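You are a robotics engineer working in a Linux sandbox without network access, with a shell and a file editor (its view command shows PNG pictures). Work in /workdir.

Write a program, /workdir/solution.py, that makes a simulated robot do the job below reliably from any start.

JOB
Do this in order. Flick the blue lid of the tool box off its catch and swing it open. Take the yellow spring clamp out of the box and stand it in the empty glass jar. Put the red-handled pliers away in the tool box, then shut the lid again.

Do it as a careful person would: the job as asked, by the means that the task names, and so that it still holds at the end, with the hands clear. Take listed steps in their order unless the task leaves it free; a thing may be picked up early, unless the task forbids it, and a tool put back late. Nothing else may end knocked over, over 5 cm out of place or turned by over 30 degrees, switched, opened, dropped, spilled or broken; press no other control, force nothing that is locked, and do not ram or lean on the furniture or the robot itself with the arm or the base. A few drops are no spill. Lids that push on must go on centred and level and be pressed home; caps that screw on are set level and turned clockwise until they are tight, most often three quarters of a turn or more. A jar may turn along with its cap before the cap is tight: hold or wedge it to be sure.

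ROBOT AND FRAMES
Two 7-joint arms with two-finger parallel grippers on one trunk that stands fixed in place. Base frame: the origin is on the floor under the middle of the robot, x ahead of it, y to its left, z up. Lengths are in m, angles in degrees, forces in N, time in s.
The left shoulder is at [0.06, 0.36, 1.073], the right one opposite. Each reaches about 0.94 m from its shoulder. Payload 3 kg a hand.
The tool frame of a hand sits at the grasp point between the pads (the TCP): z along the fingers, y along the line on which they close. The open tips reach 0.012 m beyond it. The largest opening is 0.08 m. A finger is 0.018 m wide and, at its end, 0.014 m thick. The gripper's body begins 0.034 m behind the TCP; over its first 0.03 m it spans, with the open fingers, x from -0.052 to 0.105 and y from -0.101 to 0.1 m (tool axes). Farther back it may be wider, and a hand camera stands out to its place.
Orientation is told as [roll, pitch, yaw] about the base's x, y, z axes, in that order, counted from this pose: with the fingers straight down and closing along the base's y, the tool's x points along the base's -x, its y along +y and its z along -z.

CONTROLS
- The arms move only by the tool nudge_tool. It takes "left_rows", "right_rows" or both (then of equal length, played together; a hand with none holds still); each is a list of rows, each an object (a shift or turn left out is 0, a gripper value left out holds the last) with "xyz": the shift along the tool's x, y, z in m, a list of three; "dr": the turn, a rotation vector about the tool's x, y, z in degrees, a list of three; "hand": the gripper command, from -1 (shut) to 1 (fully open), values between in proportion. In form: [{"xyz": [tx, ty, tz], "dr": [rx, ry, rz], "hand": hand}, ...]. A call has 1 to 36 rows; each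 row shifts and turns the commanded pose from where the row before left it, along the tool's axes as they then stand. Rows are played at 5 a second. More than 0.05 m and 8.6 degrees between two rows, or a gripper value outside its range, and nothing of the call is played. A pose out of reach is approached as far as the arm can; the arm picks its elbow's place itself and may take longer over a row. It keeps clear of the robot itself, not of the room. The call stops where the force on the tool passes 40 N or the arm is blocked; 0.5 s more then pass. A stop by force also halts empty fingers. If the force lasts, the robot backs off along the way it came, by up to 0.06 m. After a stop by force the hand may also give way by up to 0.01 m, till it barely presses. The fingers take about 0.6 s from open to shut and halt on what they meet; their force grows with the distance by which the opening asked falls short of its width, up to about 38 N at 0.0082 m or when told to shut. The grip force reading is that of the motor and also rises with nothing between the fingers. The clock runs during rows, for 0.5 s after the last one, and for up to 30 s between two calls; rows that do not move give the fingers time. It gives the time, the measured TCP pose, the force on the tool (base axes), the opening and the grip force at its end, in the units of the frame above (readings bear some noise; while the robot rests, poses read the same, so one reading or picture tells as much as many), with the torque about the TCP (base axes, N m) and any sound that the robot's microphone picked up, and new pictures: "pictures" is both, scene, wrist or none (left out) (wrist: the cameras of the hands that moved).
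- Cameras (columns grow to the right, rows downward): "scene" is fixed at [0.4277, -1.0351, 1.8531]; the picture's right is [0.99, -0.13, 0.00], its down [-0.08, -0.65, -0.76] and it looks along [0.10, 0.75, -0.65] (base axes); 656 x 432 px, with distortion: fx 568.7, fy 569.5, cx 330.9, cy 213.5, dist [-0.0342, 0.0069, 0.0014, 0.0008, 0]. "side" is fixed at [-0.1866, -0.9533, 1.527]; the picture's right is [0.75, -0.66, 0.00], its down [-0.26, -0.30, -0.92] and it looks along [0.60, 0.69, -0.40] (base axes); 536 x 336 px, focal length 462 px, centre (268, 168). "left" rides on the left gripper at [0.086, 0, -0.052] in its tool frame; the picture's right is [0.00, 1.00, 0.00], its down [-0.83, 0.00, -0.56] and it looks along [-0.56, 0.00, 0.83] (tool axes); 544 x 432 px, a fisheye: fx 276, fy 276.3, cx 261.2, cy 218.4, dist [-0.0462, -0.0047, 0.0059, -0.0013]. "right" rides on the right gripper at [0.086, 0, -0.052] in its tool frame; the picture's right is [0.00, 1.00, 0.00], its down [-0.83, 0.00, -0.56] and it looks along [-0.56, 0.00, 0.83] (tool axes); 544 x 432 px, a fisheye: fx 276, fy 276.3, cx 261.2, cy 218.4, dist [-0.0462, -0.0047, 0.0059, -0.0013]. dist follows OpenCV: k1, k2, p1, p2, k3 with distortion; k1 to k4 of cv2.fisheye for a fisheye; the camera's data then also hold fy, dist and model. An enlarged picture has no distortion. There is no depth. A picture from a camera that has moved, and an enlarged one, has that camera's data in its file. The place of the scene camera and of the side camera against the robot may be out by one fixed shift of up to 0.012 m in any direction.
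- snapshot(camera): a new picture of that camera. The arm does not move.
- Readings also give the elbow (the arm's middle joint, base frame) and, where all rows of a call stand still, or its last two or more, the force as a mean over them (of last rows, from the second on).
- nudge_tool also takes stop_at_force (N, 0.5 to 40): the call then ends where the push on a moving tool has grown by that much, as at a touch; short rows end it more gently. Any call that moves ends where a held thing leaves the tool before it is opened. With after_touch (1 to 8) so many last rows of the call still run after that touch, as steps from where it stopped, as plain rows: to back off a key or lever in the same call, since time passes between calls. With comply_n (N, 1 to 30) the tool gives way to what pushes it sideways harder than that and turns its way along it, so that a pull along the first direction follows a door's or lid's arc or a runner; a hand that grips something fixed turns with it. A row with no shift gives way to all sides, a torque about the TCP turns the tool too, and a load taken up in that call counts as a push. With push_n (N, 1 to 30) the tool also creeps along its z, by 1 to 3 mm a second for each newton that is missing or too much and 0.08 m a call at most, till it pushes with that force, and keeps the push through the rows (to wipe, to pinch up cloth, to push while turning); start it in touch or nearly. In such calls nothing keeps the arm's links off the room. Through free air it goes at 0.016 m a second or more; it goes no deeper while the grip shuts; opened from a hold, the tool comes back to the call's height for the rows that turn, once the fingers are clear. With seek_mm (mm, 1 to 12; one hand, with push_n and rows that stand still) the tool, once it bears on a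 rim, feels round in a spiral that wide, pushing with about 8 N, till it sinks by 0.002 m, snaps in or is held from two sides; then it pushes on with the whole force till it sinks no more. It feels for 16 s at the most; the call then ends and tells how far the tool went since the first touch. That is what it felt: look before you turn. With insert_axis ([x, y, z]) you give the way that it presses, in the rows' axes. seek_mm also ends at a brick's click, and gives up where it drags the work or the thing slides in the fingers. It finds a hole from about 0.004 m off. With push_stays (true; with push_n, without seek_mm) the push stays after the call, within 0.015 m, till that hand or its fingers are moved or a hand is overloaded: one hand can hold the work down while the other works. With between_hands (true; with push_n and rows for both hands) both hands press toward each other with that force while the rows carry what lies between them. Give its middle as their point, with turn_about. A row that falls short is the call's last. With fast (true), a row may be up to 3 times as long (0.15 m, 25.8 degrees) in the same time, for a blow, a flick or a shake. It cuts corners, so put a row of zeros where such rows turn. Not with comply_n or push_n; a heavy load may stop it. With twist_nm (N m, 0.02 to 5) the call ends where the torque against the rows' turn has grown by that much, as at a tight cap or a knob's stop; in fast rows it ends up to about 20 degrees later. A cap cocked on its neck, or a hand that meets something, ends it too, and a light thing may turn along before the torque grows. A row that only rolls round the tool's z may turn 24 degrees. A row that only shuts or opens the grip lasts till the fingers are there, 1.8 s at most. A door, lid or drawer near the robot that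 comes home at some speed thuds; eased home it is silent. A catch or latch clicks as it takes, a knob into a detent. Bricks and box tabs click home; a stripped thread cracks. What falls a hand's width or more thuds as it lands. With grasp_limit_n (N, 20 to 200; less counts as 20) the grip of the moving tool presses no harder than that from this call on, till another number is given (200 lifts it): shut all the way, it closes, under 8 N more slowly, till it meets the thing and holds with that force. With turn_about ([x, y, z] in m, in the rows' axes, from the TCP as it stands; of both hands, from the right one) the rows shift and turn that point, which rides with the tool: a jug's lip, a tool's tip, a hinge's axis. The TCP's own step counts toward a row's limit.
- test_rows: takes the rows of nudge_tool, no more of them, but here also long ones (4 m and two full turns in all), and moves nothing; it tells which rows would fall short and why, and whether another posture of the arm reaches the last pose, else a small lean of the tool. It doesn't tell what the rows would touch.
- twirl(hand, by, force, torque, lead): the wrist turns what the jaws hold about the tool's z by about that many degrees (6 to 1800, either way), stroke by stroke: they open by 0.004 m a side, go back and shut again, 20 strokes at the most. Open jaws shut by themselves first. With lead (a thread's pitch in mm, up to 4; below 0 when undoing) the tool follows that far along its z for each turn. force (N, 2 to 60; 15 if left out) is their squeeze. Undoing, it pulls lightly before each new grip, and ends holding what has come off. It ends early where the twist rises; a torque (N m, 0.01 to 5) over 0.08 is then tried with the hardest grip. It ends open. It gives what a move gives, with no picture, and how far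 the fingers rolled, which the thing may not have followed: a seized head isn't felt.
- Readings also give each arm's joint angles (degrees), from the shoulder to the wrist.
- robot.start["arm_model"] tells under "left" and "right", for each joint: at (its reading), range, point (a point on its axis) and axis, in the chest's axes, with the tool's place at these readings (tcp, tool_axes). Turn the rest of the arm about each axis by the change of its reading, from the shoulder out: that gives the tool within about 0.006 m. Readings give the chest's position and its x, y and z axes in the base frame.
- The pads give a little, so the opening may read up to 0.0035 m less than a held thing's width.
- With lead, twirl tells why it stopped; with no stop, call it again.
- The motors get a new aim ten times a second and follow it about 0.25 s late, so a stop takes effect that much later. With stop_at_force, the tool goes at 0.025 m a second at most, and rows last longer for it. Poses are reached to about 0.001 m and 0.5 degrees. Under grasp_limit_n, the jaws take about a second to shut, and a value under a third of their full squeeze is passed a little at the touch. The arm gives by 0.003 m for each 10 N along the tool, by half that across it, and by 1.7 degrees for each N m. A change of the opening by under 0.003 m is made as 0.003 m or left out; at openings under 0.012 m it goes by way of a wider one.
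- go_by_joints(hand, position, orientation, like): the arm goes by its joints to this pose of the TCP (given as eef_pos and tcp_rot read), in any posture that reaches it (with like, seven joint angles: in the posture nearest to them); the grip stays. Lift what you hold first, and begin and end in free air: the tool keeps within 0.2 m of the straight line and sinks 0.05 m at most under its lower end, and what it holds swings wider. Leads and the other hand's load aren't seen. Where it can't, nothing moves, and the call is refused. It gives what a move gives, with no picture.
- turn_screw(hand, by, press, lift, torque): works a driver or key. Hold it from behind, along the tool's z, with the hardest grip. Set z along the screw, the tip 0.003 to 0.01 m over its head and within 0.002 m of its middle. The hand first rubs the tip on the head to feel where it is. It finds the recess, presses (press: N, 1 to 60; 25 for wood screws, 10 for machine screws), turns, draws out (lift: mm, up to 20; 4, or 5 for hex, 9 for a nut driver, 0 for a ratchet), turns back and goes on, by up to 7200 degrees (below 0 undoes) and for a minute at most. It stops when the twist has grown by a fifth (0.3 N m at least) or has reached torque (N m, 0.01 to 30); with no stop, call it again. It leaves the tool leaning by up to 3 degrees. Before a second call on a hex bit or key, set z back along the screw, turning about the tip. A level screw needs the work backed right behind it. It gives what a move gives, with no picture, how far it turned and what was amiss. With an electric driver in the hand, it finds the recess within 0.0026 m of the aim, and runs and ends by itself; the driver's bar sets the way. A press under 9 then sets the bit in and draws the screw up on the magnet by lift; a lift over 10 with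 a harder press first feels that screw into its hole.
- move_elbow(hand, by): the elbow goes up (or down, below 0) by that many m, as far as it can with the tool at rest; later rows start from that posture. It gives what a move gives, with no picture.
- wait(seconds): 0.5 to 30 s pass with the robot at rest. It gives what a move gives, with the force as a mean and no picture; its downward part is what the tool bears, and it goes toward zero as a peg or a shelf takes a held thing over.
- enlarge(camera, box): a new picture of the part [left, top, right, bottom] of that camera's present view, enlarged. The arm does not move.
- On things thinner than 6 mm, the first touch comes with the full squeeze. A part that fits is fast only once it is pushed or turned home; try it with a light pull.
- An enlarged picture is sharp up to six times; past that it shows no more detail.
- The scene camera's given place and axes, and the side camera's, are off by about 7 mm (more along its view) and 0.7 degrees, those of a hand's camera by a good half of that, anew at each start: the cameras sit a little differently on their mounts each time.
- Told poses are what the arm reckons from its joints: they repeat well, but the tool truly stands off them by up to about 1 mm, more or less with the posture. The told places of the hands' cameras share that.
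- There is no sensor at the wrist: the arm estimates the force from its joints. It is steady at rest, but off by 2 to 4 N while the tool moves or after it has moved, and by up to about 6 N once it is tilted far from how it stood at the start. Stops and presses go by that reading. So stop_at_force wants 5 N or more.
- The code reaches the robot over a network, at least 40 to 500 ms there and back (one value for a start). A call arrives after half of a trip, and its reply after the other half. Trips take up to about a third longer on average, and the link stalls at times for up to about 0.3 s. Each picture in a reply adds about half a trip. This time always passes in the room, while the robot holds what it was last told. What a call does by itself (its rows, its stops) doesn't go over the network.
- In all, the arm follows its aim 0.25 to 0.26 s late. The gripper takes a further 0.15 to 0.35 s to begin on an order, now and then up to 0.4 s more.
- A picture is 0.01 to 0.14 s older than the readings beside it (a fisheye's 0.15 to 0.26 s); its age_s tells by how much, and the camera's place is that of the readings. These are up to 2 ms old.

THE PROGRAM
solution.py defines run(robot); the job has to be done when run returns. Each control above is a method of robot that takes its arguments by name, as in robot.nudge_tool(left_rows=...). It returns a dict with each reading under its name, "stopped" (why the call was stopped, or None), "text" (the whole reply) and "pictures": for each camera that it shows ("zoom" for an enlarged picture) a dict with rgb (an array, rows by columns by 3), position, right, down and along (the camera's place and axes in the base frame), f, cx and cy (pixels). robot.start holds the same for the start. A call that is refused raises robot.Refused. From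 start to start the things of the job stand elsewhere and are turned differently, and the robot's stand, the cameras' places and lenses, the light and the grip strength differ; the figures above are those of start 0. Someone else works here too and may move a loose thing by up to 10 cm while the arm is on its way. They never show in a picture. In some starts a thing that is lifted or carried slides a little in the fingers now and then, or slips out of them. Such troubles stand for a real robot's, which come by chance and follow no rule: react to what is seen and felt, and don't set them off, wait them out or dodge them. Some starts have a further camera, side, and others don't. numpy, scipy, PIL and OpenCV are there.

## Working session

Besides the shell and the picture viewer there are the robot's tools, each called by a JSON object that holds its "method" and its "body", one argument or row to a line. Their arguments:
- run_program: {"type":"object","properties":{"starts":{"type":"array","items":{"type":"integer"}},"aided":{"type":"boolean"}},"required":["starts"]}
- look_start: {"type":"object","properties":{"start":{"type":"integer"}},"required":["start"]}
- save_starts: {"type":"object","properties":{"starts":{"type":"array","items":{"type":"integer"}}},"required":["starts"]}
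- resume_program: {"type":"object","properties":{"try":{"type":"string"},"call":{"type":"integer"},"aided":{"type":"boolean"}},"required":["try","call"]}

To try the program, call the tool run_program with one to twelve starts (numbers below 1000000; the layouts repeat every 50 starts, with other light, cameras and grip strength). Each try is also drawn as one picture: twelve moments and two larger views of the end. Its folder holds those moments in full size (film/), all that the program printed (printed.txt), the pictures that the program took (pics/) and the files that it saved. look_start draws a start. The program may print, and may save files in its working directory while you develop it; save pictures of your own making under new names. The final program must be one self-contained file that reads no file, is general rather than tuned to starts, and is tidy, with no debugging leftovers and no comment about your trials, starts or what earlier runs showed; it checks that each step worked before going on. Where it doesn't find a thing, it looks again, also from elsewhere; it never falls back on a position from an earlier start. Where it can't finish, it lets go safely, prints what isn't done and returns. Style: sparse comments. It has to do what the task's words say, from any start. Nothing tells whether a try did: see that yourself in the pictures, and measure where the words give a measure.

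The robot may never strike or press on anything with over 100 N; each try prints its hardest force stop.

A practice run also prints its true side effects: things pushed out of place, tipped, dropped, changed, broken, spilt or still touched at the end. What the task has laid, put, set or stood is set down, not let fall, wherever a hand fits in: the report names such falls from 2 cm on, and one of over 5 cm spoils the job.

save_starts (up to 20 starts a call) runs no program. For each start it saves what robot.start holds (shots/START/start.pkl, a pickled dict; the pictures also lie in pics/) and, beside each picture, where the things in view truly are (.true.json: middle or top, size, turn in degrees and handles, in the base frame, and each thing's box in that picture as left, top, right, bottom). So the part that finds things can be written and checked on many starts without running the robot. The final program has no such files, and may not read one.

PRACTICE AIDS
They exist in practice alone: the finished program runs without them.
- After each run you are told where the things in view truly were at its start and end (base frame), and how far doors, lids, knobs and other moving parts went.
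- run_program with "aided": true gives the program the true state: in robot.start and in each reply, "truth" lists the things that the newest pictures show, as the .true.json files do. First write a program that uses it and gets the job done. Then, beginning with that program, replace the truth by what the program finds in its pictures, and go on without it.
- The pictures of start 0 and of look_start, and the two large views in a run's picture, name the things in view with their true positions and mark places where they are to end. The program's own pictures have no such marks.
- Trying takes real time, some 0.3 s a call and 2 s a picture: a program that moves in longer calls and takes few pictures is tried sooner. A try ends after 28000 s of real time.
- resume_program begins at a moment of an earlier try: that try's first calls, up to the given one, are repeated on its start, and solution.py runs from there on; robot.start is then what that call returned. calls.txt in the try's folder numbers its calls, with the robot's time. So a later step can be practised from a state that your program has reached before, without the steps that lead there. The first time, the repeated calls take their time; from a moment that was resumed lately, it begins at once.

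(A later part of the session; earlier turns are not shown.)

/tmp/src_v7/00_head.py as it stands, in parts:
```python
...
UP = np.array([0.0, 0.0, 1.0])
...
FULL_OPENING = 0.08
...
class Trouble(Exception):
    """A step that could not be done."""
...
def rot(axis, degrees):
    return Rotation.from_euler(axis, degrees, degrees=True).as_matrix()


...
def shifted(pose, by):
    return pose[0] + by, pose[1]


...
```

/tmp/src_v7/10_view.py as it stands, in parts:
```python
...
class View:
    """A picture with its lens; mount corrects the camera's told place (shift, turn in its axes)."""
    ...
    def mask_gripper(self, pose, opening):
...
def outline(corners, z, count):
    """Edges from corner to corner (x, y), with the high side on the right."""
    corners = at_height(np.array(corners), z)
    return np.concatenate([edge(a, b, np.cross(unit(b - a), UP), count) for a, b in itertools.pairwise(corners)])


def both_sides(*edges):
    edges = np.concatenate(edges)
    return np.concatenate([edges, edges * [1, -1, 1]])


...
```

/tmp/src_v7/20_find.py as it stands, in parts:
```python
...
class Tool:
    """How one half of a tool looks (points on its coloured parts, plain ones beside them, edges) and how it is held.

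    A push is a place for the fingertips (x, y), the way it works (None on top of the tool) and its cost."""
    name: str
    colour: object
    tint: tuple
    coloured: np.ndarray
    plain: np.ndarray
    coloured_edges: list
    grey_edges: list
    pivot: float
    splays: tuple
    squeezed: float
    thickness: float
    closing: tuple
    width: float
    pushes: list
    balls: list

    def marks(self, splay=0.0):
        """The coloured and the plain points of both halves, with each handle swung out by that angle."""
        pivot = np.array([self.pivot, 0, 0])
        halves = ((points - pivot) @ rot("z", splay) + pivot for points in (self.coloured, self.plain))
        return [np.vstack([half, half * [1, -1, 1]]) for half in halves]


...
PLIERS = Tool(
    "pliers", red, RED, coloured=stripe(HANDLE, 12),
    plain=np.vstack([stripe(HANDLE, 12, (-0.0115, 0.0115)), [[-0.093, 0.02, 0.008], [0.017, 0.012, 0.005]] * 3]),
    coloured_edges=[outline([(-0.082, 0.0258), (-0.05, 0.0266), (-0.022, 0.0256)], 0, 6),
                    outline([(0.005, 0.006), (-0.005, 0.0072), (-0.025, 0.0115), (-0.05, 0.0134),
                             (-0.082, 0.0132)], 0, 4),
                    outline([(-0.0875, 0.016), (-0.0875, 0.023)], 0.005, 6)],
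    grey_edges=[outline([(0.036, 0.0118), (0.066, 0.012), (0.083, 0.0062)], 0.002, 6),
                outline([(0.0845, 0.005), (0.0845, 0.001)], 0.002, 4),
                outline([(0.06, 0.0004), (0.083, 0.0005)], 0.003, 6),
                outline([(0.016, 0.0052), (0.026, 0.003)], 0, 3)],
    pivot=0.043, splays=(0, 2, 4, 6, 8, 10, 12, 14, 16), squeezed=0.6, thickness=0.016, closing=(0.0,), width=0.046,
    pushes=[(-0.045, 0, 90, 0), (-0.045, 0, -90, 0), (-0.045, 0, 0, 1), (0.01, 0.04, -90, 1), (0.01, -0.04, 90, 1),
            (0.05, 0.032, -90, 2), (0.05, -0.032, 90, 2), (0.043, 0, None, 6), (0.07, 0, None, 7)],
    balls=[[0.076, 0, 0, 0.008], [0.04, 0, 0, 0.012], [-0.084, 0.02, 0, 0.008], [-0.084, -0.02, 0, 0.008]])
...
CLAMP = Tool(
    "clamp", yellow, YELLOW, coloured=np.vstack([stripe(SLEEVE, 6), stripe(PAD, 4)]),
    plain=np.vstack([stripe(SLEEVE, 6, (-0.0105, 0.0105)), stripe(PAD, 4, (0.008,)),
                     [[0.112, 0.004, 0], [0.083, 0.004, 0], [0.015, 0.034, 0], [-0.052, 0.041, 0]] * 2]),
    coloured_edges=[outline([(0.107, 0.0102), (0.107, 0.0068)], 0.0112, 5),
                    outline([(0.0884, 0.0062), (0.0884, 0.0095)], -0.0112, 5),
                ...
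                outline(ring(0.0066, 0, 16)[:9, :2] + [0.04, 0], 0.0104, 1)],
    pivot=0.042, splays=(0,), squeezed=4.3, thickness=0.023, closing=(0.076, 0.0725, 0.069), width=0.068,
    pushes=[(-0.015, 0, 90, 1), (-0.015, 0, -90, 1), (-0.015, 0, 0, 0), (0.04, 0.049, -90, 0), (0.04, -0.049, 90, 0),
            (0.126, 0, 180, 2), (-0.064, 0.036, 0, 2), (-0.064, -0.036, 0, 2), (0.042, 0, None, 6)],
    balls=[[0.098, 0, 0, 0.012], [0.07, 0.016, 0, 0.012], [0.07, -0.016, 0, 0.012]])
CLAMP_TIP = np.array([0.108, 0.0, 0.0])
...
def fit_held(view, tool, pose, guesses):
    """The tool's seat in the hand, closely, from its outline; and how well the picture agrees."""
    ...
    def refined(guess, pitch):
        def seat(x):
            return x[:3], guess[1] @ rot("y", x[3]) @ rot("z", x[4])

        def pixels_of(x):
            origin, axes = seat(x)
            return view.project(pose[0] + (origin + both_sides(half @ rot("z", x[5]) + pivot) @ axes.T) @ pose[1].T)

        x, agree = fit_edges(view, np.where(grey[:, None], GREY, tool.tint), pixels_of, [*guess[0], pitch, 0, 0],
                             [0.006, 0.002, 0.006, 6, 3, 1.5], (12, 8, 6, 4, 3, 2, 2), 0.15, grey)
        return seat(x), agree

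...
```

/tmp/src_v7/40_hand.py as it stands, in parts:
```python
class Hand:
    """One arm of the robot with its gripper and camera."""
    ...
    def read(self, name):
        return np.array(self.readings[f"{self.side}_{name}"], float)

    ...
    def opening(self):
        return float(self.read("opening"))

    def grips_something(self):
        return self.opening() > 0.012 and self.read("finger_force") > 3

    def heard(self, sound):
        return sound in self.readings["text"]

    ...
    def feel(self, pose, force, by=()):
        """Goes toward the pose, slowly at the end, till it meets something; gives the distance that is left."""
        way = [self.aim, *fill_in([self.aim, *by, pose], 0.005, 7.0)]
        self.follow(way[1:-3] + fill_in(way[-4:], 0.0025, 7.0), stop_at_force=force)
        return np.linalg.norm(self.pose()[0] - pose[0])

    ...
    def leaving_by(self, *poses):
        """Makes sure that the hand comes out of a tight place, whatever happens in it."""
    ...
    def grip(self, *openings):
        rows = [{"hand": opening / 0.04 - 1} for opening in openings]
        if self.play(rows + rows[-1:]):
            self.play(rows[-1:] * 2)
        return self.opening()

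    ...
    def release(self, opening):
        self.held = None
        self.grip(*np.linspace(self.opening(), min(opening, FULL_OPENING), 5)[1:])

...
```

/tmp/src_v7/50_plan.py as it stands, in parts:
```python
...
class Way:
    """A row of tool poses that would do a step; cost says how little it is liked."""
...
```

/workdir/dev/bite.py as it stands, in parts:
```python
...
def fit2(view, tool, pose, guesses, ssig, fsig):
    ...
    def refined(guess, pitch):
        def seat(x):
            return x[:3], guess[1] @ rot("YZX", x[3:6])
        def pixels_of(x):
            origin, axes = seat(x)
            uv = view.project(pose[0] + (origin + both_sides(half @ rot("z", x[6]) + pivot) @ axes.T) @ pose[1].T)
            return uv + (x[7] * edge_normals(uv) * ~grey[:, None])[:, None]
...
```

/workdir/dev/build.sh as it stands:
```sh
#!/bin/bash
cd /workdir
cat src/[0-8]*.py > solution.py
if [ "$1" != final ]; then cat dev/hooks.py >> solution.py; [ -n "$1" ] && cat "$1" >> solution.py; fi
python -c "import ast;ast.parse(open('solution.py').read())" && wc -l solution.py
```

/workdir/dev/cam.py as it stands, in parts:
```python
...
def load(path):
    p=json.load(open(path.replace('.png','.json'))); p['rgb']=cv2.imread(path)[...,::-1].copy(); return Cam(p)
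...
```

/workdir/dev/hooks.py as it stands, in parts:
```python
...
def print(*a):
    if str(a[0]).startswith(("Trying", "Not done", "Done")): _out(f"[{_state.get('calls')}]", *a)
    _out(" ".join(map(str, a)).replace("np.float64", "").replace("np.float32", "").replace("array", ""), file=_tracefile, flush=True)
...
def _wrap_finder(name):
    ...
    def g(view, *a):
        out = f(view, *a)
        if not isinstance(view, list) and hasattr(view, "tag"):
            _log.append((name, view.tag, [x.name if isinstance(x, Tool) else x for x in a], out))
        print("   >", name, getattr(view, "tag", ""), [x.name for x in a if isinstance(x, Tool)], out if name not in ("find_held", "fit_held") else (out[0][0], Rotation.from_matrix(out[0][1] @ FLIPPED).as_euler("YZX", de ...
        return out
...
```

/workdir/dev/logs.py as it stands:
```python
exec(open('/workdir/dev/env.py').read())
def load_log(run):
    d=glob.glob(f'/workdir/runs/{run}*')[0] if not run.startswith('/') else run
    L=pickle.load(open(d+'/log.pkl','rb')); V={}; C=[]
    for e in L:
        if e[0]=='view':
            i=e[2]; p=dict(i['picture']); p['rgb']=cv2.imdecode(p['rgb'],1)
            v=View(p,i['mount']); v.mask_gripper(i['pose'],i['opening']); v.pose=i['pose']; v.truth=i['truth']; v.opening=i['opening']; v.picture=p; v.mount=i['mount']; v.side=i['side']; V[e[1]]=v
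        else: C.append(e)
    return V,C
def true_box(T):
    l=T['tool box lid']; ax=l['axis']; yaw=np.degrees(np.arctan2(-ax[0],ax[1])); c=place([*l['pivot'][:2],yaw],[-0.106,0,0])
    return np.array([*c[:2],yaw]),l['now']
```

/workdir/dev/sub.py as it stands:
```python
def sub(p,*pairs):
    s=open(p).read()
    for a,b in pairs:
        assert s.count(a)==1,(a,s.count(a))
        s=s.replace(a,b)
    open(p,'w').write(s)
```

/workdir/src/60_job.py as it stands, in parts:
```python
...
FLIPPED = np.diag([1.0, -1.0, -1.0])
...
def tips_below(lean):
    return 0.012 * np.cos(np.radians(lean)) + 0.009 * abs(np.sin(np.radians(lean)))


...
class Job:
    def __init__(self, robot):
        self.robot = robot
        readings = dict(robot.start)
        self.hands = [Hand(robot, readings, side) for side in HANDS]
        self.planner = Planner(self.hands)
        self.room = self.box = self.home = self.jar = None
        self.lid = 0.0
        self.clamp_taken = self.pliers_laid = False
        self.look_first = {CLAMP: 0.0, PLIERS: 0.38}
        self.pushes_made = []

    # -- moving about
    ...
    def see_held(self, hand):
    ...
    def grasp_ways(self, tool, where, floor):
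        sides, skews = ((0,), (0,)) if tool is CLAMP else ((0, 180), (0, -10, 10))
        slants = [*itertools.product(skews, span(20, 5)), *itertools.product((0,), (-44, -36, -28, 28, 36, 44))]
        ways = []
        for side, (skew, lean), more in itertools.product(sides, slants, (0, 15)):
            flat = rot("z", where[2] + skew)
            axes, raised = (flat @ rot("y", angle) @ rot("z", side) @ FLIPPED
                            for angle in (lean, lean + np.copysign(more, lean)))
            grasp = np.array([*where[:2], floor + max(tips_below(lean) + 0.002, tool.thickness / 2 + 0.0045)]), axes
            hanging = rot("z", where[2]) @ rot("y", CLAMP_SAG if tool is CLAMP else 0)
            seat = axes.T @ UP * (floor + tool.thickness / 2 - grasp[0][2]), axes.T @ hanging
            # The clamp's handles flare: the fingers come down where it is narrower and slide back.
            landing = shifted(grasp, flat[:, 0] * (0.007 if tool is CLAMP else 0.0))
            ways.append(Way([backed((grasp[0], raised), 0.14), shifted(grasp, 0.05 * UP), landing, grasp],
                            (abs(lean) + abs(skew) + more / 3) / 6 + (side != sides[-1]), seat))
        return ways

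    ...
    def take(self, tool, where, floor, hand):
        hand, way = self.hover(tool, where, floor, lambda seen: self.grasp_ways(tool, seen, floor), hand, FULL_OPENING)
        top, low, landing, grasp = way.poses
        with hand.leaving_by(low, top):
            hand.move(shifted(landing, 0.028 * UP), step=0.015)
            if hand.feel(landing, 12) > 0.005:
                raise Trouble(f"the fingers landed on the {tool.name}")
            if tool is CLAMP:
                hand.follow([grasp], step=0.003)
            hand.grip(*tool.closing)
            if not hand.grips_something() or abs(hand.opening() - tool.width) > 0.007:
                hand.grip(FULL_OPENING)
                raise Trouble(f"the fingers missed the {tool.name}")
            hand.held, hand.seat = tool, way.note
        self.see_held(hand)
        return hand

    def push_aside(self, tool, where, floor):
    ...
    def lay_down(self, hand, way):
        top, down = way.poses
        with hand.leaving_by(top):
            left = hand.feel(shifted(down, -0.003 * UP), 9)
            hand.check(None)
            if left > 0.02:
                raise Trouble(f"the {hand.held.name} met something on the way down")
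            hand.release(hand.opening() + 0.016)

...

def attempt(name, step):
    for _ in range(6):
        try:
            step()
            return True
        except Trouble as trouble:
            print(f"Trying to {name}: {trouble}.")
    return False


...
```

View /workdir/pics/heldfit.png

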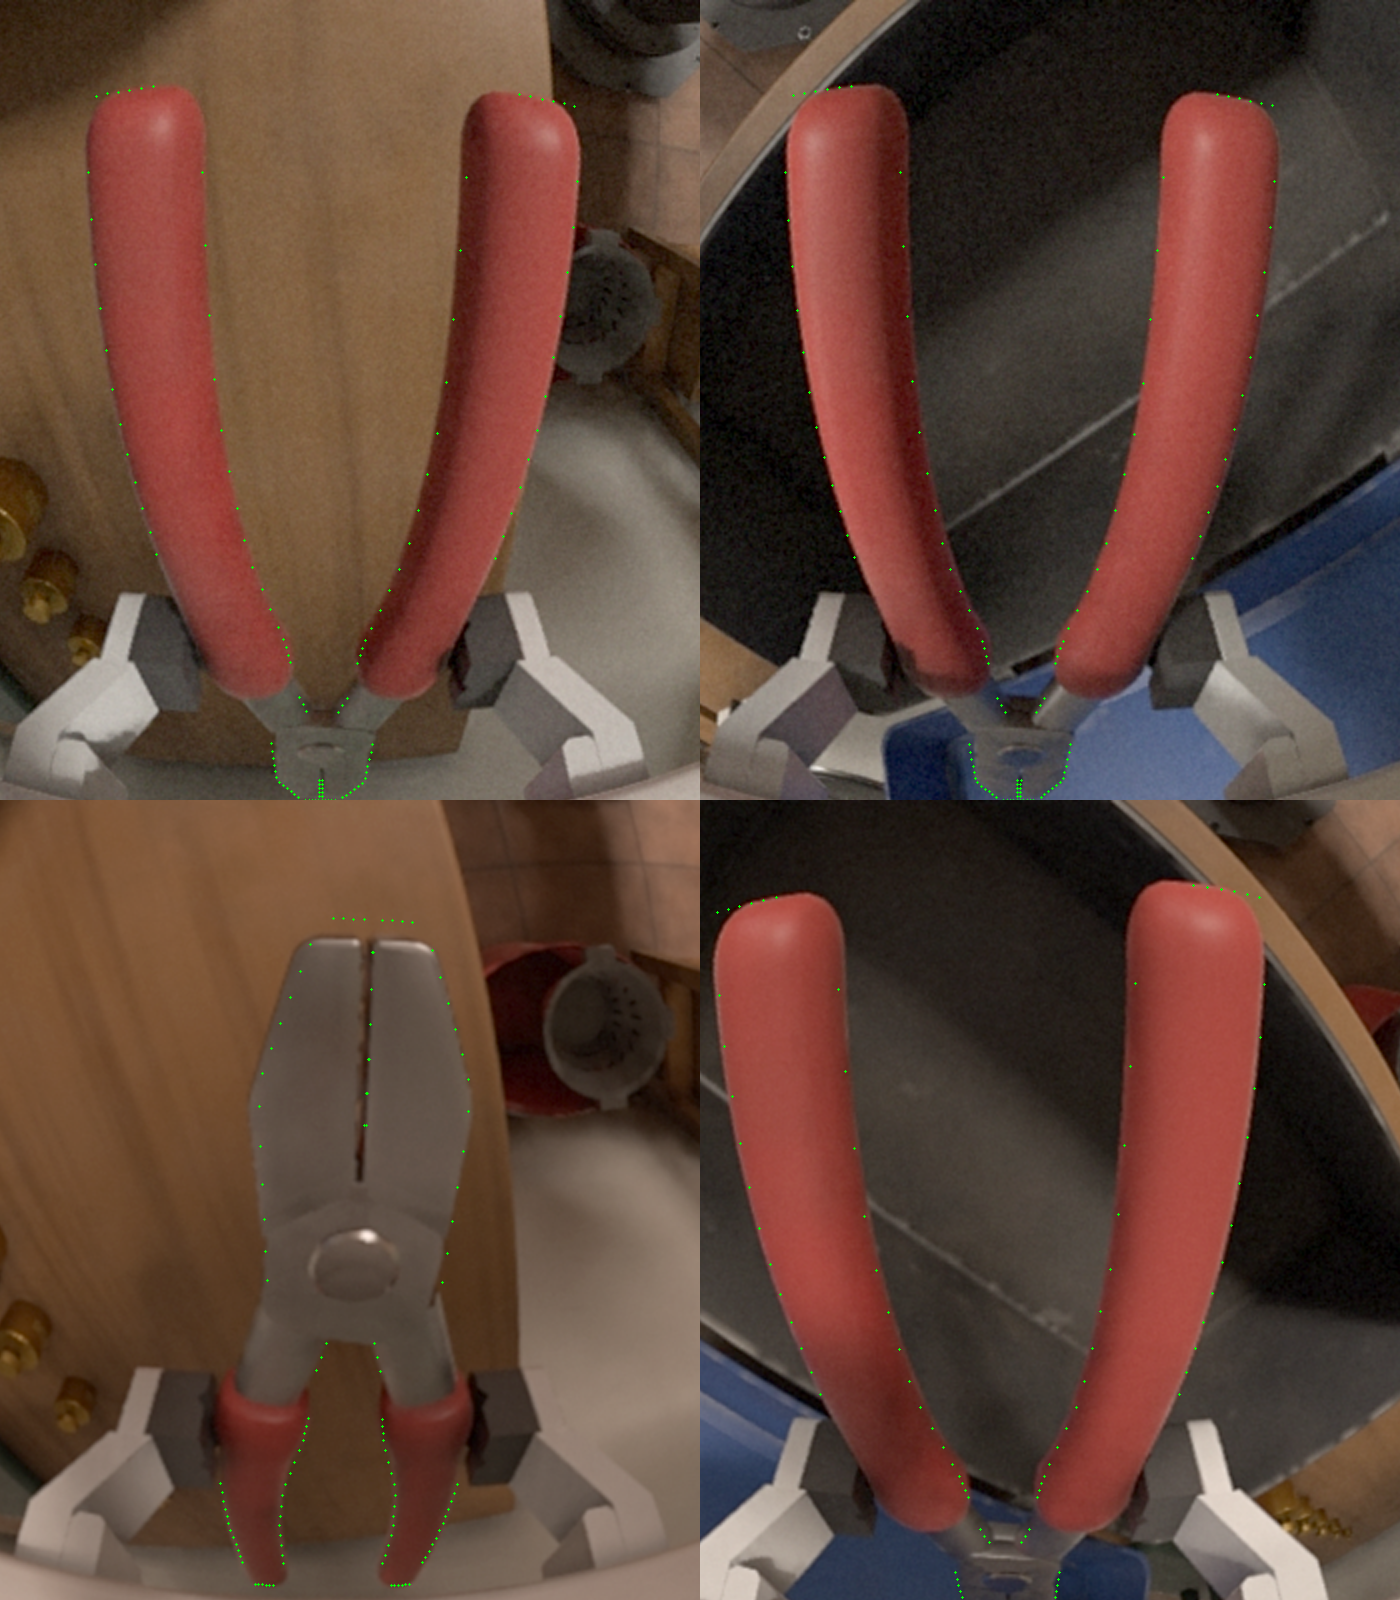

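```bash
cd /workdir && cat dev/heldcheck.py | head -40; cat > /tmp/b4.py <<'E'
__name__='x'
exec(open('/workdir/dev/bite.py').read())
D=pickle.load(open('/tmp/heldp.pkl','rb'))
base=[e.copy() for e in PLIERS.coloured_edges]; gb=[e.copy() for e in PLIERS.grey_edges]
for dz,dx,ss,fs in ((0,0,1.5,1e-3),(0.002,0,1.5,1e-3),(0.002,-0.001,1.5,1e-3),(0.002,0,1.5,2),(0.0025,0,0.5,1e-3)):
    PLIERS.coloured_edges=[e+[0,0,dz] for e in base]
    PLIERS.grey_edges=[gb[0],gb[1]+[dx,0,0],*gb[2:]]
    E=[]; seen=set()
    for name,k,p,m,pose,op,gs,old,t in D:
        first=name not in seen; seen.add(name)
        v=View(p,m); v.mask_gripper(pose,op)
        seat,agree,x=fit2(v,PLIERS,pose,gs,ss,fs)
        A=pose[1]@seat[1]; roll=np.degrees(np.arcsin(A[2,1]))
        if t:
            c=(np.array(t['centre'])-pose[0])@pose[1]; e=(seat[0]+seat[1]@[-0.004,-0.007,0]-c)*1000
            E.append([(seat[1][0,0]>0)+2*(not first),*e,roll,agree,x[6],x[7]])
        elif name.endswith(('145',)): print('   ',name,k,(seat[0]*1000).round(1),round(roll,1),round(agree,2),x[6:].round(2))
    E=np.array(E)
    for s in range(4):
        F=E[E[:,0]==s,1:]; print(dz,dx,ss,fs,s,len(F),'med',np.median(F,0).round(2),'sd',F.std(0).round(2))
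E
python /tmp/b4.py
```

```text
exec(open('/workdir/dev/logs.py').read())
for run in sys.argv[1:]:
    V,C=load_log(run)
    for e in C:
        if e[0]!='find_held' or e[2][0]!='clamp': continue
        v=V[e[1]]; t=v.truth.get('spring clamp')
        if not t: continue
        seat=find_held(v,CLAMP,v.pose,e[2][2])[0]
        p,A=v.pose; o=p+A@seat[0]; X=A@seat[1]
        tilt=np.degrees(np.arctan2(-X[2,0],X[2,2]))
        c=X.T@(np.array(t['centre'])-o); h=X.T@(np.array(t['handles'][0])-o)
        tip=o+X@CLAMP_TIP
        j=v.truth.get('preserving jar'); d=''
        if j and tip[2]<0.97: d=(X.T@(np.array([*j['centre'][:2],tip[2]])-tip)*1000).round(1)
        print(run,e[1],'tilt true',t['tilt'],'est %.1f'%tilt,'centre',(c*1000).round(1),'handle',(h*1000).round(1),'jar-tip',d,'op',v.opening)
    043_start145 21 [-2.4 -0.1  9.6] 4.3 0.69 [-0.13  0.  ]
    043_start145 23 [-1.5  1.2  7.8] 0.5 0.7 [-0.68 -0.  ]
    043_start145 30 [ 1.7 -1.8  3.3] 5.0 0.72 [-0.72 -0.  ]
    043_start145 32 [ 2.5 -1.5  3.2] 3.8 0.71 [-0.58 -0.  ]
0 0 1.5 0.001 0 21 med [ 1.85  0.74 -2.53  0.    0.74 -0.16 -0.  ] sd [1.23 0.95 1.64 1.3  0.12 0.76 0.  ]
0 0 1.5 0.001 1 7 med [ 0.14 -0.22 -0.08 -0.2   0.66  0.83 -0.  ] sd [2.11 0.74 1.2  0.81 0.06 0.1  0.  ]
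0 0 1.5 0.001 2 22 med [ 2.6   0.75 -4.11 -1.    0.68 -0.58 -0.  ] sd [3.05 1.77 1.91 1.73 0.11 0.52 0.  ]
0 0 1.5 0.001 3 7 med [ 0.84 -0.78 -0.98 -0.41  0.66  0.56  0.  ] sd [1.39 0.78 0.84 2.22 0.05 0.26 0.  ]
    043_start145 21 [-2.4 -0.1 10.6] 4.8 0.65 [-0.19  0.  ]
    043_start145 23 [-1.5  1.2  9.2] 0.7 0.67 [-0.64 -0.  ]
    043_start145 30 [ 1.7 -1.5  4.7] 4.6 0.72 [-0.65 -0.  ]
    043_start145 32 [ 1.5 -1.5  4.4] 3.3 0.7 [-0.59 -0.  ]
0.002 0 1.5 0.001 0 21 med [ 1.75  1.01 -1.31 -0.13  0.69 -0.14 -0.  ] sd [1.74 0.76 0.93 1.51 0.12 0.48 0.  ]
0.002 0 1.5 0.001 1 7 med [ 1.53 -0.39  0.5   0.18  0.67  0.8  -0.  ] sd [2.59 0.67 0.95 2.71 0.05 0.06 0.  ]
0.002 0 1.5 0.001 2 22 med [ 2.38  0.7  -3.01 -0.96  0.69 -0.6  -0.  ] sd [1.56 1.05 2.08 2.41 0.09 0.47 0.  ]
0.002 0 1.5 0.001 3 7 med [ 0.17 -0.45  0.02 -0.15  0.64  0.59  0.  ] sd [1.1  0.75 0.59 2.19 0.04 0.24 0.  ]
    043_start145 21 [-2.4 -0.1 10.7] 4.8 0.65 [-0.12  0.  ]
    043_start145 23 [-0.9  1.2  9.1] 0.7 0.65 [-0.65 -0.  ]
    043_start145 30 [ 1.7 -1.6  4.6] 4.7 0.74 [-0.64 -0.  ]
    043_start145 32 [ 1.5 -1.5  4.5] 3.2 0.72 [-0.56 -0.  ]
0.002 -0.001 1.5 0.001 0 21 med [ 1.75  1.15 -1.17 -0.15  0.69 -0.09 -0.  ] sd [1.67 0.79 0.88 1.5  0.12 0.5  0.  ]
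0.002 -0.001 1.5 0.001 1 7 med [ 0.27 -0.31  0.33 -0.21  0.72  0.52 -0.  ] sd [1.96 0.69 0.77 1.2  0.08 0.32 0.  ]
0.002 -0.001 1.5 0.001 2 22 med [ 2.4   0.67 -3.12 -1.12  0.69 -0.59 -0.  ] sd [1.54 1.08 2.07 2.41 0.09 0.53 0.  ]
0.002 -0.001 1.5 0.001 3 7 med [ 1.   -0.51  0.04 -0.    0.69  0.66 -0.  ] sd [1.42 0.77 0.52 1.58 0.06 0.27 0.  ]
    043_start145 21 [-2.4 -0.1 10.7] 4.8 0.68 [-0.14 -0.02]
    043_start145 23 [-1.6  1.2 11.6] -0.0 0.76 [ 0.18 -2.  ]
    043_start145 30 [ 1.6 -1.6  5.7] 5.1 0.76 [-0.29 -1.25]
    043_start145 32 [ 1.6 -1.3  6.3] 4.0 0.8 [ 0.01 -1.73]
0.002 0 1.5 2 0 21 med [ 1.73  0.97 -0.58 -0.43  0.77  0.21 -1.04] sd [1.24 0.87 1.26 1.39 0.12 0.59 0.88]
0.002 0 1.5 2 1 7 med [ 1.24  0.01  1.39  0.04  0.7   0.77 -1.09] sd [5.4  0.66 2.72 0.66 0.06 0.23 2.67]
0.002 0 1.5 2 2 22 med [ 2.38  0.75 -1.38 -0.96  0.7  -0.02 -1.72] sd [1.64 1.32 2.66 2.36 0.1  0.54 1.06]
0.002 0 1.5 2 3 7 med [-0.07 -0.3   0.5  -0.14  0.67  0.81 -1.39] sd [2.15 0.85 1.04 1.76 0.05 0.3  1.09]
    043_start145 21 [-2.4 -0.  11.2] 4.9 0.64 [-0.07 -0.  ]
    043_start145 23 [-1.5  1.2 10. ] 1.3 0.7 [-0.44 -0.  ]
    043_start145 30 [ 1.7 -1.5  5.1] 4.5 0.71 [-0.62 -0.  ]
    043_start145 32 [ 2.5 -1.3  4.9] 4.1 0.71 [-0.52 -0.  ]
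0.0025 0 0.5 0.001 0 21 med [ 1.74  0.75 -0.86  0.04  0.69 -0.09 -0.  ] sd [1.85 0.83 1.15 2.43 0.12 0.2  0.  ]
0.0025 0 0.5 0.001 1 7 med [-0.25 -0.34  0.46  0.22  0.67  0.71 -0.  ] sd [2.28 0.68 1.19 2.28 0.06 0.19 0.  ]
0.0025 0 0.5 0.001 2 22 med [ 2.65  0.69 -2.49 -1.1   0.68 -0.49 -0.  ] sd [1.6  1.14 2.22 1.88 0.09 0.26 0.  ]
0.0025 0 0.5 0.001 3 7 med [-0.03 -0.42  0.39 -0.05  0.63  0.25  0.  ] sd [1.44 0.78 1.17 2.24 0.03 0.19 0.  ]
```

```bash
cd /workdir && cat > /tmp/b5.py <<'E'
__name__='x'
exec(open('/workdir/dev/bite.py').read())
E=[]
for d in sorted(sum([glob.glob(f'/workdir/runs/{p}*') for p in ('037','038')],[])):
    V,C=load_log(d)
    for e in C:
        if e[0]=='fit_held' and e[2][0]=='clamp':
            v=V[e[1]]; seat,agree,x=fit2(v,CLAMP,v.pose,e[2][2],1.5,1e-3); old=e[3][0]
            tip=lambda s:s[0]+s[1]@CLAMP_TIP
            n=seat[1][:,2]*np.sign(seat[1][2,2])
            bite=0.012*abs(n[2])+0.009*abs(n[0])-seat[0]@n
            E.append([*(1000*(tip(seat)-tip(old))),x[5],agree-e[3][1],bite*1000])
E=np.array(E); print(len(E),E.mean(0),E.std(0),np.abs(E).max(0),E.min(0))
E
python /tmp/b5.py
```

```text
72 [-0.0295 -0.0004  0.0536  0.0244  0.0078  5.386 ] [0.1159 0.1566 0.3108 0.8008 0.0259 2.106 ] [ 0.4396  0.6666  1.4349  2.2379  0.0746 10.3523] [-0.4396 -0.4556 -0.7248 -2.2379 -0.058  -0.9796]
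```

```bash
cd /workdir && python - <<'E'
import sys; sys.path.insert(0,'dev')
from sub import sub
sub('src/20_find.py',
("""    A push is a place for the fingertips (x, y), the way it works (None on top of the tool) and its cost.\"\"\"""",
 """    The widths are the least, the largest good and the largest opening of a grip on it.
    A push is a place for the fingertips (x, y), the way it works (None on top of the tool) and its cost.\"\"\""""),
("    width: float\n","    widths: tuple\n"),
("(-0.022, 0.0256)], 0, 6),","(-0.022, 0.0256)], 0.002, 6),"),
("(-0.082, 0.0132)], 0, 4),","(-0.082, 0.0132)], 0.002, 4),"),
("(-0.0875, 0.023)], 0.005, 6)],","(-0.0875, 0.023)], 0.007, 6)],"),
("outline([(0.0845, 0.005), (0.0845, 0.001)], 0.002, 4)","outline([(0.0835, 0.005), (0.0835, 0.001)], 0.002, 4)"),
("    pivot=0.043, splays=(0, 2, 4, 6, 8, 10, 12, 14, 16), squeezed=0.6, thickness=0.016, closing=(0.0,), width=0.046,\n",
 "    pivot=0.043, splays=(0, 2, 4, 6, 8, 10, 12, 14, 16), squeezed=0.6, thickness=0.016,\n    closing=(0.0,), widths=(0.039, 0.0487, 0.053),\n"),
("    pivot=0.042, splays=(0,), squeezed=4.3, thickness=0.023, closing=(0.076, 0.0725, 0.069), width=0.068,\n",
 "    pivot=0.042, splays=(0,), squeezed=4.3, thickness=0.023,\n    closing=(0.076, 0.0725, 0.069), widths=(0.061, 0.075, 0.075),\n"),
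("""            return x[:3], guess[1] @ rot("y", x[3]) @ rot("z", x[4])""","""            return x[:3], guess[1] @ rot("YZX", x[3:6])"""),
("""both_sides(half @ rot("z", x[5]) + pivot)""","""both_sides(half @ rot("z", x[6]) + pivot)"""),
("""pixels_of, [*guess[0], pitch, 0, 0],
                             [0.006, 0.002, 0.006, 6, 3, 1.5],""","""pixels_of, [*guess[0], pitch, 0, 0, 0],
                             [0.006, 0.002, 0.006, 6, 3, 4, 1.5],"""),
)
sub('src/40_hand.py',
("""    def heard(self, sound):""","""    def bite(self):
        \"\"\"How far the fingertips reach past the near face of what they hold, on the worse side.\"\"\"
        origin, axes = self.seat
        down = axes[:, 2] * np.sign(axes[2, 2])
        return (np.abs(down) @ [0.009, -self.opening() / 2, 0.012]) - origin @ down + self.held.thickness / 2

    def heard(self, sound):"""))
sub('src/60_job.py',
("        self.pushes_made = []\n","        self.pushes_made, self.grasps_made = [], []\n"),
("floor + max(tips_below(lean) + 0.002, tool.thickness / 2 + 0.0045)]), axes","floor + max(tips_below(lean), tool.thickness / 2 + 0.004) + 0.0005]), axes"),
("(abs(lean) + abs(skew) + more / 3) / 6","(abs(lean) + 2 * abs(skew) + more / 3) / 6"),
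("""            hand.grip(*tool.closing)
            if not hand.grips_something() or abs(hand.opening() - tool.width) > 0.007:
                hand.grip(FULL_OPENING)
                raise Trouble(f"the fingers missed the {tool.name}")
            hand.held, hand.seat = tool, way.note
        self.see_held(hand)
        return hand
""","""            self.grasps_made.append(tool)
            choosy = self.grasps_made.count(tool) <= 3
            least, good, most = tool.widths
            if not (least < hand.grip(*tool.closing) < (good if choosy else most) and hand.grips_something()):
                hand.release(FULL_OPENING)
                raise Trouble(f"the fingers closed badly on the {tool.name}")
            hand.held, hand.seat = tool, way.note
        self.see_held(hand)
        if choosy and hand.bite() < 0.012:
            self.lay_down(hand, Way([top, low, grasp]))
            raise Trouble(f"the {tool.name} slid toward the fingertips")
        return hand
"""),
("""        top, down = way.poses
        with hand.leaving_by(top):
            left = hand.feel(shifted(down, -0.003 * UP), 9)
""","""        top, *by, down = way.poses
        with hand.leaving_by(*by, top):
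            left = hand.feel(shifted(down, -0.003 * UP), 9, by)
"""),
("""def attempt(name, step):
    for _ in range(6):""","""def attempt(name, step):
    for _ in range(8):"""),
)
sub('dev/hooks.py',("""Rotation.from_matrix(out[0][1] @ FLIPPED).as_euler("YZX", degrees=True), out[1]))""","""Rotation.from_matrix(out[0][1] @ FLIPPED).as_euler("YZX", degrees=True), out[1]))"""+"""
        if name == "fit_held":
            n = out[0][1][:, 2] * np.sign(out[0][1][2, 2]); print("   bite", round(1000 * (np.abs(n) @ [0.009, -0.024 if a[0] is PLIERS else -0.034, 0.012] - out[0][0] @ n + a[0].thickness / 2), 1))"""))
E
awk 'length>120' src/*.py; cat > /tmp/b6.py <<'E'
exec(open('/workdir/dev/logs.py').read())
class H: bite=Hand.bite
R={'clamp':[], 'pliers':[]}
for d in sorted(sum([glob.glob(f'/workdir/runs/{p}*') for p in ('036','037','038','042','043')],[])):
    V,C=load_log(d); seen=set()
    for e in C:
        if e[0]=='fit_held' and e[2][0] not in seen:
            seen.add(e[2][0]); v=V[e[1]]; h=H(); h.held=CLAMP if e[2][0]=='clamp' else PLIERS; h.opening=lambda:v.opening
            h.seat,ag=fit_held(v,h.held,v.pose,e[2][2]); R[e[2][0]].append((round(h.bite()*1000,1),d[-3:]))
for k in R: print(k,[(float(a),b) for a,b in sorted(R[k])])
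E
python /tmp/b6.py
```

```text
clamp [(12.7, 't23'), (12.7, 't35'), (13.3, 't68'), (14.7, 't42'), (15.3, 't37'), (15.5, 't33'), (15.9, 't20'), (16.2, 't31'), (16.3, 't36'), (16.6, 't18'), (16.8, 't21'), (16.9, 't47'), (16.9, 't93'), (17.1, 't26'), (17.1, 't48'), (17.2, 't28'), (17.3, 't83'), (17.4, '102'), (17.4, 't44'), (17.5, '112'), (17.5, 't46'), (17.5, 't49'), (17.5, 't87'), (17.8, 't29'), (17.8, 't32'), (17.8, 't41'), (17.9, 't27'), (18.0, 't62'), (18.1, 't25'), (18.2, 't69'), (18.4, 't24'), (18.5, 't52'), (18.8, 't95'), (19.0, '119'), (19.3, 't30'), (19.4, 't38'), (20.0, 't39'), (20.5, 't40'), (21.3, '145'), (21.8, 't34')]
pliers [(7.6, '145'), (11.0, 't31'), (11.1, 't68'), (11.9, '102'), (12.5, 't20'), (12.6, '119'), (12.9, 't41'), (12.9, 't44'), (13.0, '112'), (13.3, 't23'), (13.4, 't48'), (13.4, 't83'), (13.5, 't25'), (13.5, 't28'), (13.7, 't26'), (13.8, 't27'), (13.9, 't42'), (14.0, 't24'), (14.0, 't49'), (14.0, 't87'), (14.2, 't18'), (14.2, 't47'), (14.3, 't36'), (14.4, 't29'), (14.5, 't30'), (14.5, 't34'), (14.5, 't69'), (14.6, 't40'), (14.6, 't46'), (14.6, 't62'), (14.8, 't21'), (15.2, 't52'), (15.3, 't33'), (15.3, 't35'), (15.4, 't38'), (15.5, 't39'), (15.7, 't37'), (16.6, 't32'), (17.1, 't95')]
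```

```bash
cd /workdir && dev/build.sh
```

```text
1688 solution.py
```

{"method": "run_program", "body": {
  "starts": [145,119,93,95]
}}

```text
start 145: the program ran to its end; ended at 230 s after 119 calls; force stops 0; side effects: none; picture: runs/047_start145/film.png
truly, at the start (base frame, m): tool box lid middle [0.679, 0.0, 0.987], turned to -0.0 degrees (shut 0.0, open 105.0); preserving jar middle [0.631, -0.491, 0.876], turned -104.0 degrees; pliers middle [0.614, 0.253, 0.828], turned -171.0 degrees; cheese safe right door middle [0.439, 0.57, 1.3], turned to 0.0 degrees (shut 0.0, open 95.0)
truly, at the end (base frame, m): tool box lid middle [0.68, 0.0, 0.987], turned to -0.0 degrees (shut 0.0, open 105.0); spring clamp middle [0.644, -0.509, 0.905], turned -46.0 degrees; preserving jar middle [0.631, -0.491, 0.876], turned -104.0 degrees; pliers middle [0.693, -0.003, 0.832], turned 130.0 degrees; cheese safe right door middle [0.439, 0.57, 1.3], turned to 0.0 degrees (shut 0.0, open 95.0)
truly, parts that move: tool box lid turns from 0 (shut) to 105 (open) degrees: -0 at the start, -0 to 105 on the way, -0 at the end; cheese safe right door turns from 0 (shut) to 95 (open) degrees: 0 at the start, 0 to 0 on the way, 0 at the end; cheese safe left door turns from 0 (shut) to 95 (open) degrees: 0 at the start, 0 to 0 on the way, 0 at the end; slow cooker heat dial turns from 210 (shut) to 0 (open) degrees: 210 at the start, 210 to 210 on the way, 210 at the end; jam table spoon drawer slides from 0 (shut) to 352 (open) mm: 0 at the start, 0 to 0 on the way, 0 at the end; left hot plate heat dial turns from 210 (shut) to 0 (open) degrees: 210 at the start, 210 to 210 on the way, 210 at the end; jam table lid drawer slides from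 0 (shut) to 352 (open) mm: 0 at the start, 0 to 0 on the way, 0 at the end; raisins tin lid turns from 0 (shut) to 105 (open) degrees: -0 at the start, -0 to -0 on the way, -0 at the end
[119] Done.

start 119: the program ran to its end; ended at 271 s after 131 calls; force stops 0; side effects: none; picture: runs/047_start119/film.png
truly, at the start (base frame, m): tool box lid middle [0.729, 0.0, 0.987], turned to -0.0 degrees (shut 0.0, open 105.0); preserving jar middle [0.627, -0.386, 0.876], turned 107.0 degrees; pliers middle [0.702, 0.262, 0.828], turned 1.0 degrees; cheese safe right door middle [0.489, 0.57, 1.3], turned to 0.0 degrees (shut 0.0, open 95.0)
truly, at the end (base frame, m): tool box lid middle [0.731, -0.001, 0.987], turned to -0.0 degrees (shut 0.0, open 105.0); spring clamp middle [0.632, -0.409, 0.905], turned -101.0 degrees; preserving jar middle [0.622, -0.39, 0.876], turned 106.0 degrees; pliers middle [0.749, 0.004, 0.832], turned 43.0 degrees; tool box top [0.732, -0.001, 0.824], turned -90.0 degrees; cheese safe left door middle [0.191, 0.57, 1.3], turned to 0.0 degrees (shut 0.0, open 95.0); cheese safe right door middle [0.489, 0.57, 1.3], turned to 0.0 degrees (shut 0.0, open 95.0)
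truly, parts that move: tool box lid turns from 0 (shut) to 105 (open) degrees: -0 at the start, -0 to 105 on the way, -0 at the end; cheese safe right door turns from 0 (shut) to 95 (open) degrees: 0 at the start, 0 to 0 on the way, 0 at the end; cheese safe left door turns from 0 (shut) to 95 (open) degrees: 0 at the start, 0 to 0 on the way, 0 at the end; slow cooker heat dial turns from 210 (shut) to 0 (open) degrees: 210 at the start, 210 to 210 on the way, 210 at the end; left hot plate heat dial turns from 210 (shut) to 0 (open) degrees: 210 at the start, 210 to 210 on the way, 210 at the end; raisins tin lid turns from 0 (shut) to 105 (open) degrees: -0 at the start, -0 to -0 on the way, -0 at the end; poppy tin lid turns from 0 (shut) to 105 (open) degrees: -0 at the start, -0 to -0 on the way, -0 at the end; right hot plate heat dial turns from 210 (shut) to 0 (open) degrees: 210 at the start, 210 to 210 on the way, 210 at the end
[87] Trying to put the pliers in the box: the fingers closed badly on the pliers.
[131] Done.

start 93: the program ran to its end; ended at 289 s after 142 calls; force stops 0; side effects: none; picture: runs/047_start93/film.png
truly, at the start (base frame, m): tool box lid middle [0.515, -0.445, 0.987], turned to -0.0 degrees (shut 0.0, open 105.0); preserving jar middle [0.125, -0.807, 0.876], turned -148.0 degrees; pliers middle [0.87, -0.046, 0.828], turned -176.0 degrees; cheese safe right door middle [0.749, 0.128, 1.3], turned to 0.0 degrees (shut 0.0, open 95.0); cheese safe left door middle [0.538, 0.339, 1.3], turned to 0.0 degrees (shut 0.0, open 95.0); poppy tin middle [0.711, -0.83, 1.357], turned -140.0 degrees; poppy tin lid middle [0.71, -0.829, 1.42], turned to -0.0 degrees (shut 0.0, open 105.0); sesame tin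 middle [0.624, -0.918, 1.357], turned -130.0 degrees; sesame tin lid middle [0.623, -0.917, 1.42], turned to -0.0 degrees (shut 0.0, open 105.0)
truly, at the end (base frame, m): tool box lid middle [0.515, -0.447, 0.987], turned to -0.0 degrees (shut 0.0, open 105.0); spring clamp middle [0.12, -0.827, 0.905], turned -128.0 degrees; preserving jar middle [0.125, -0.806, 0.876], turned -149.0 degrees; pliers middle [0.513, -0.451, 0.832], turned -79.0 degrees; cheese safe left door middle [0.538, 0.339, 1.3], turned to 0.0 degrees (shut 0.0, open 95.0); cheese safe right door middle [0.749, 0.128, 1.3], turned to 0.0 degrees (shut 0.0, open 95.0)
truly, parts that move: tool box lid turns from 0 (shut) to 105 (open) degrees: -0 at the start, -0 to 105 on the way, -0 at the end; cheese safe right door turns from 0 (shut) to 95 (open) degrees: 0 at the start, 0 to 0 on the way, 0 at the end; cheese safe left door turns from 0 (shut) to 95 (open) degrees: 0 at the start, 0 to 0 on the way, 0 at the end; poppy tin lid turns from 0 (shut) to 105 (open) degrees: -0 at the start, -0 to -0 on the way, -0 at the end; sesame tin lid turns from 0 (shut) to 105 (open) degrees: -0 at the start, -0 to -0 on the way, -0 at the end; left hot plate heat dial turns from 210 (shut) to 0 (open) degrees: 210 at the start, 210 to 210 on the way, 210 at the end; right hot plate heat dial turns from 210 (shut) to 0 (open) degrees: 210 at the start, 210 to 210 on the way, 210 at the end; jam table band drawer slides from 0 (shut) to 352 (open) mm: 0 at the start, 0 to 0 on the way, 0 at the end
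[89] Trying to put the pliers in the box: the pliers met something on the way down.
[99] Trying to put the pliers in the box: the pliers sat askew in the fingers.
[142] Done.

start 95: the program ran to its end; ended at 228 s after 110 calls; force stops 0; side effects: none; picture: runs/047_start95/film.png
truly, at the start (base frame, m): tool box lid middle [0.679, 0.0, 0.987], turned to -0.0 degrees (shut 0.0, open 105.0); preserving jar middle [0.631, -0.491, 0.876], turned -104.0 degrees; pliers middle [0.614, 0.253, 0.828], turned -171.0 degrees; cheese safe right door middle [0.439, 0.57, 1.3], turned to 0.0 degrees (shut 0.0, open 95.0)
truly, at the end (base frame, m): tool box lid middle [0.68, -0.001, 0.987], turned to -0.0 degrees (shut 0.0, open 105.0); spring clamp middle [0.642, -0.511, 0.904], turned -56.0 degrees; preserving jar middle [0.632, -0.493, 0.876], turned -107.0 degrees; pliers middle [0.682, 0.013, 0.832], turned -130.0 degrees; tool box top [0.681, -0.001, 0.824], turned -90.0 degrees; cheese safe right door middle [0.439, 0.57, 1.3], turned to 0.0 degrees (shut 0.0, open 95.0); cheese safe left door middle [0.141, 0.57, 1.3], turned to 0.0 degrees (shut 0.0, open 95.0)
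truly, parts that move: tool box lid turns from 0 (shut) to 105 (open) degrees: -0 at the start, -0 to 105 on the way, -0 at the end; cheese safe right door turns from 0 (shut) to 95 (open) degrees: 0 at the start, 0 to 0 on the way, 0 at the end; cheese safe left door turns from 0 (shut) to 95 (open) degrees: 0 at the start, 0 to 0 on the way, 0 at the end; slow cooker heat dial turns from 210 (shut) to 0 (open) degrees: 210 at the start, 210 to 210 on the way, 210 at the end; jam table spoon drawer slides from 0 (shut) to 352 (open) mm: 0 at the start, 0 to 0 on the way, 0 at the end; left hot plate heat dial turns from 210 (shut) to 0 (open) degrees: 210 at the start, 210 to 210 on the way, 210 at the end; raisins tin lid turns from 0 (shut) to 105 (open) degrees: -0 at the start, -0 to -0 on the way, -0 at the end; vanilla tin lid turns from 0 (shut) to 105 (open) degrees: -0 at the start, -0 to -0 on the way, -0 at the end
[110] Done.
```

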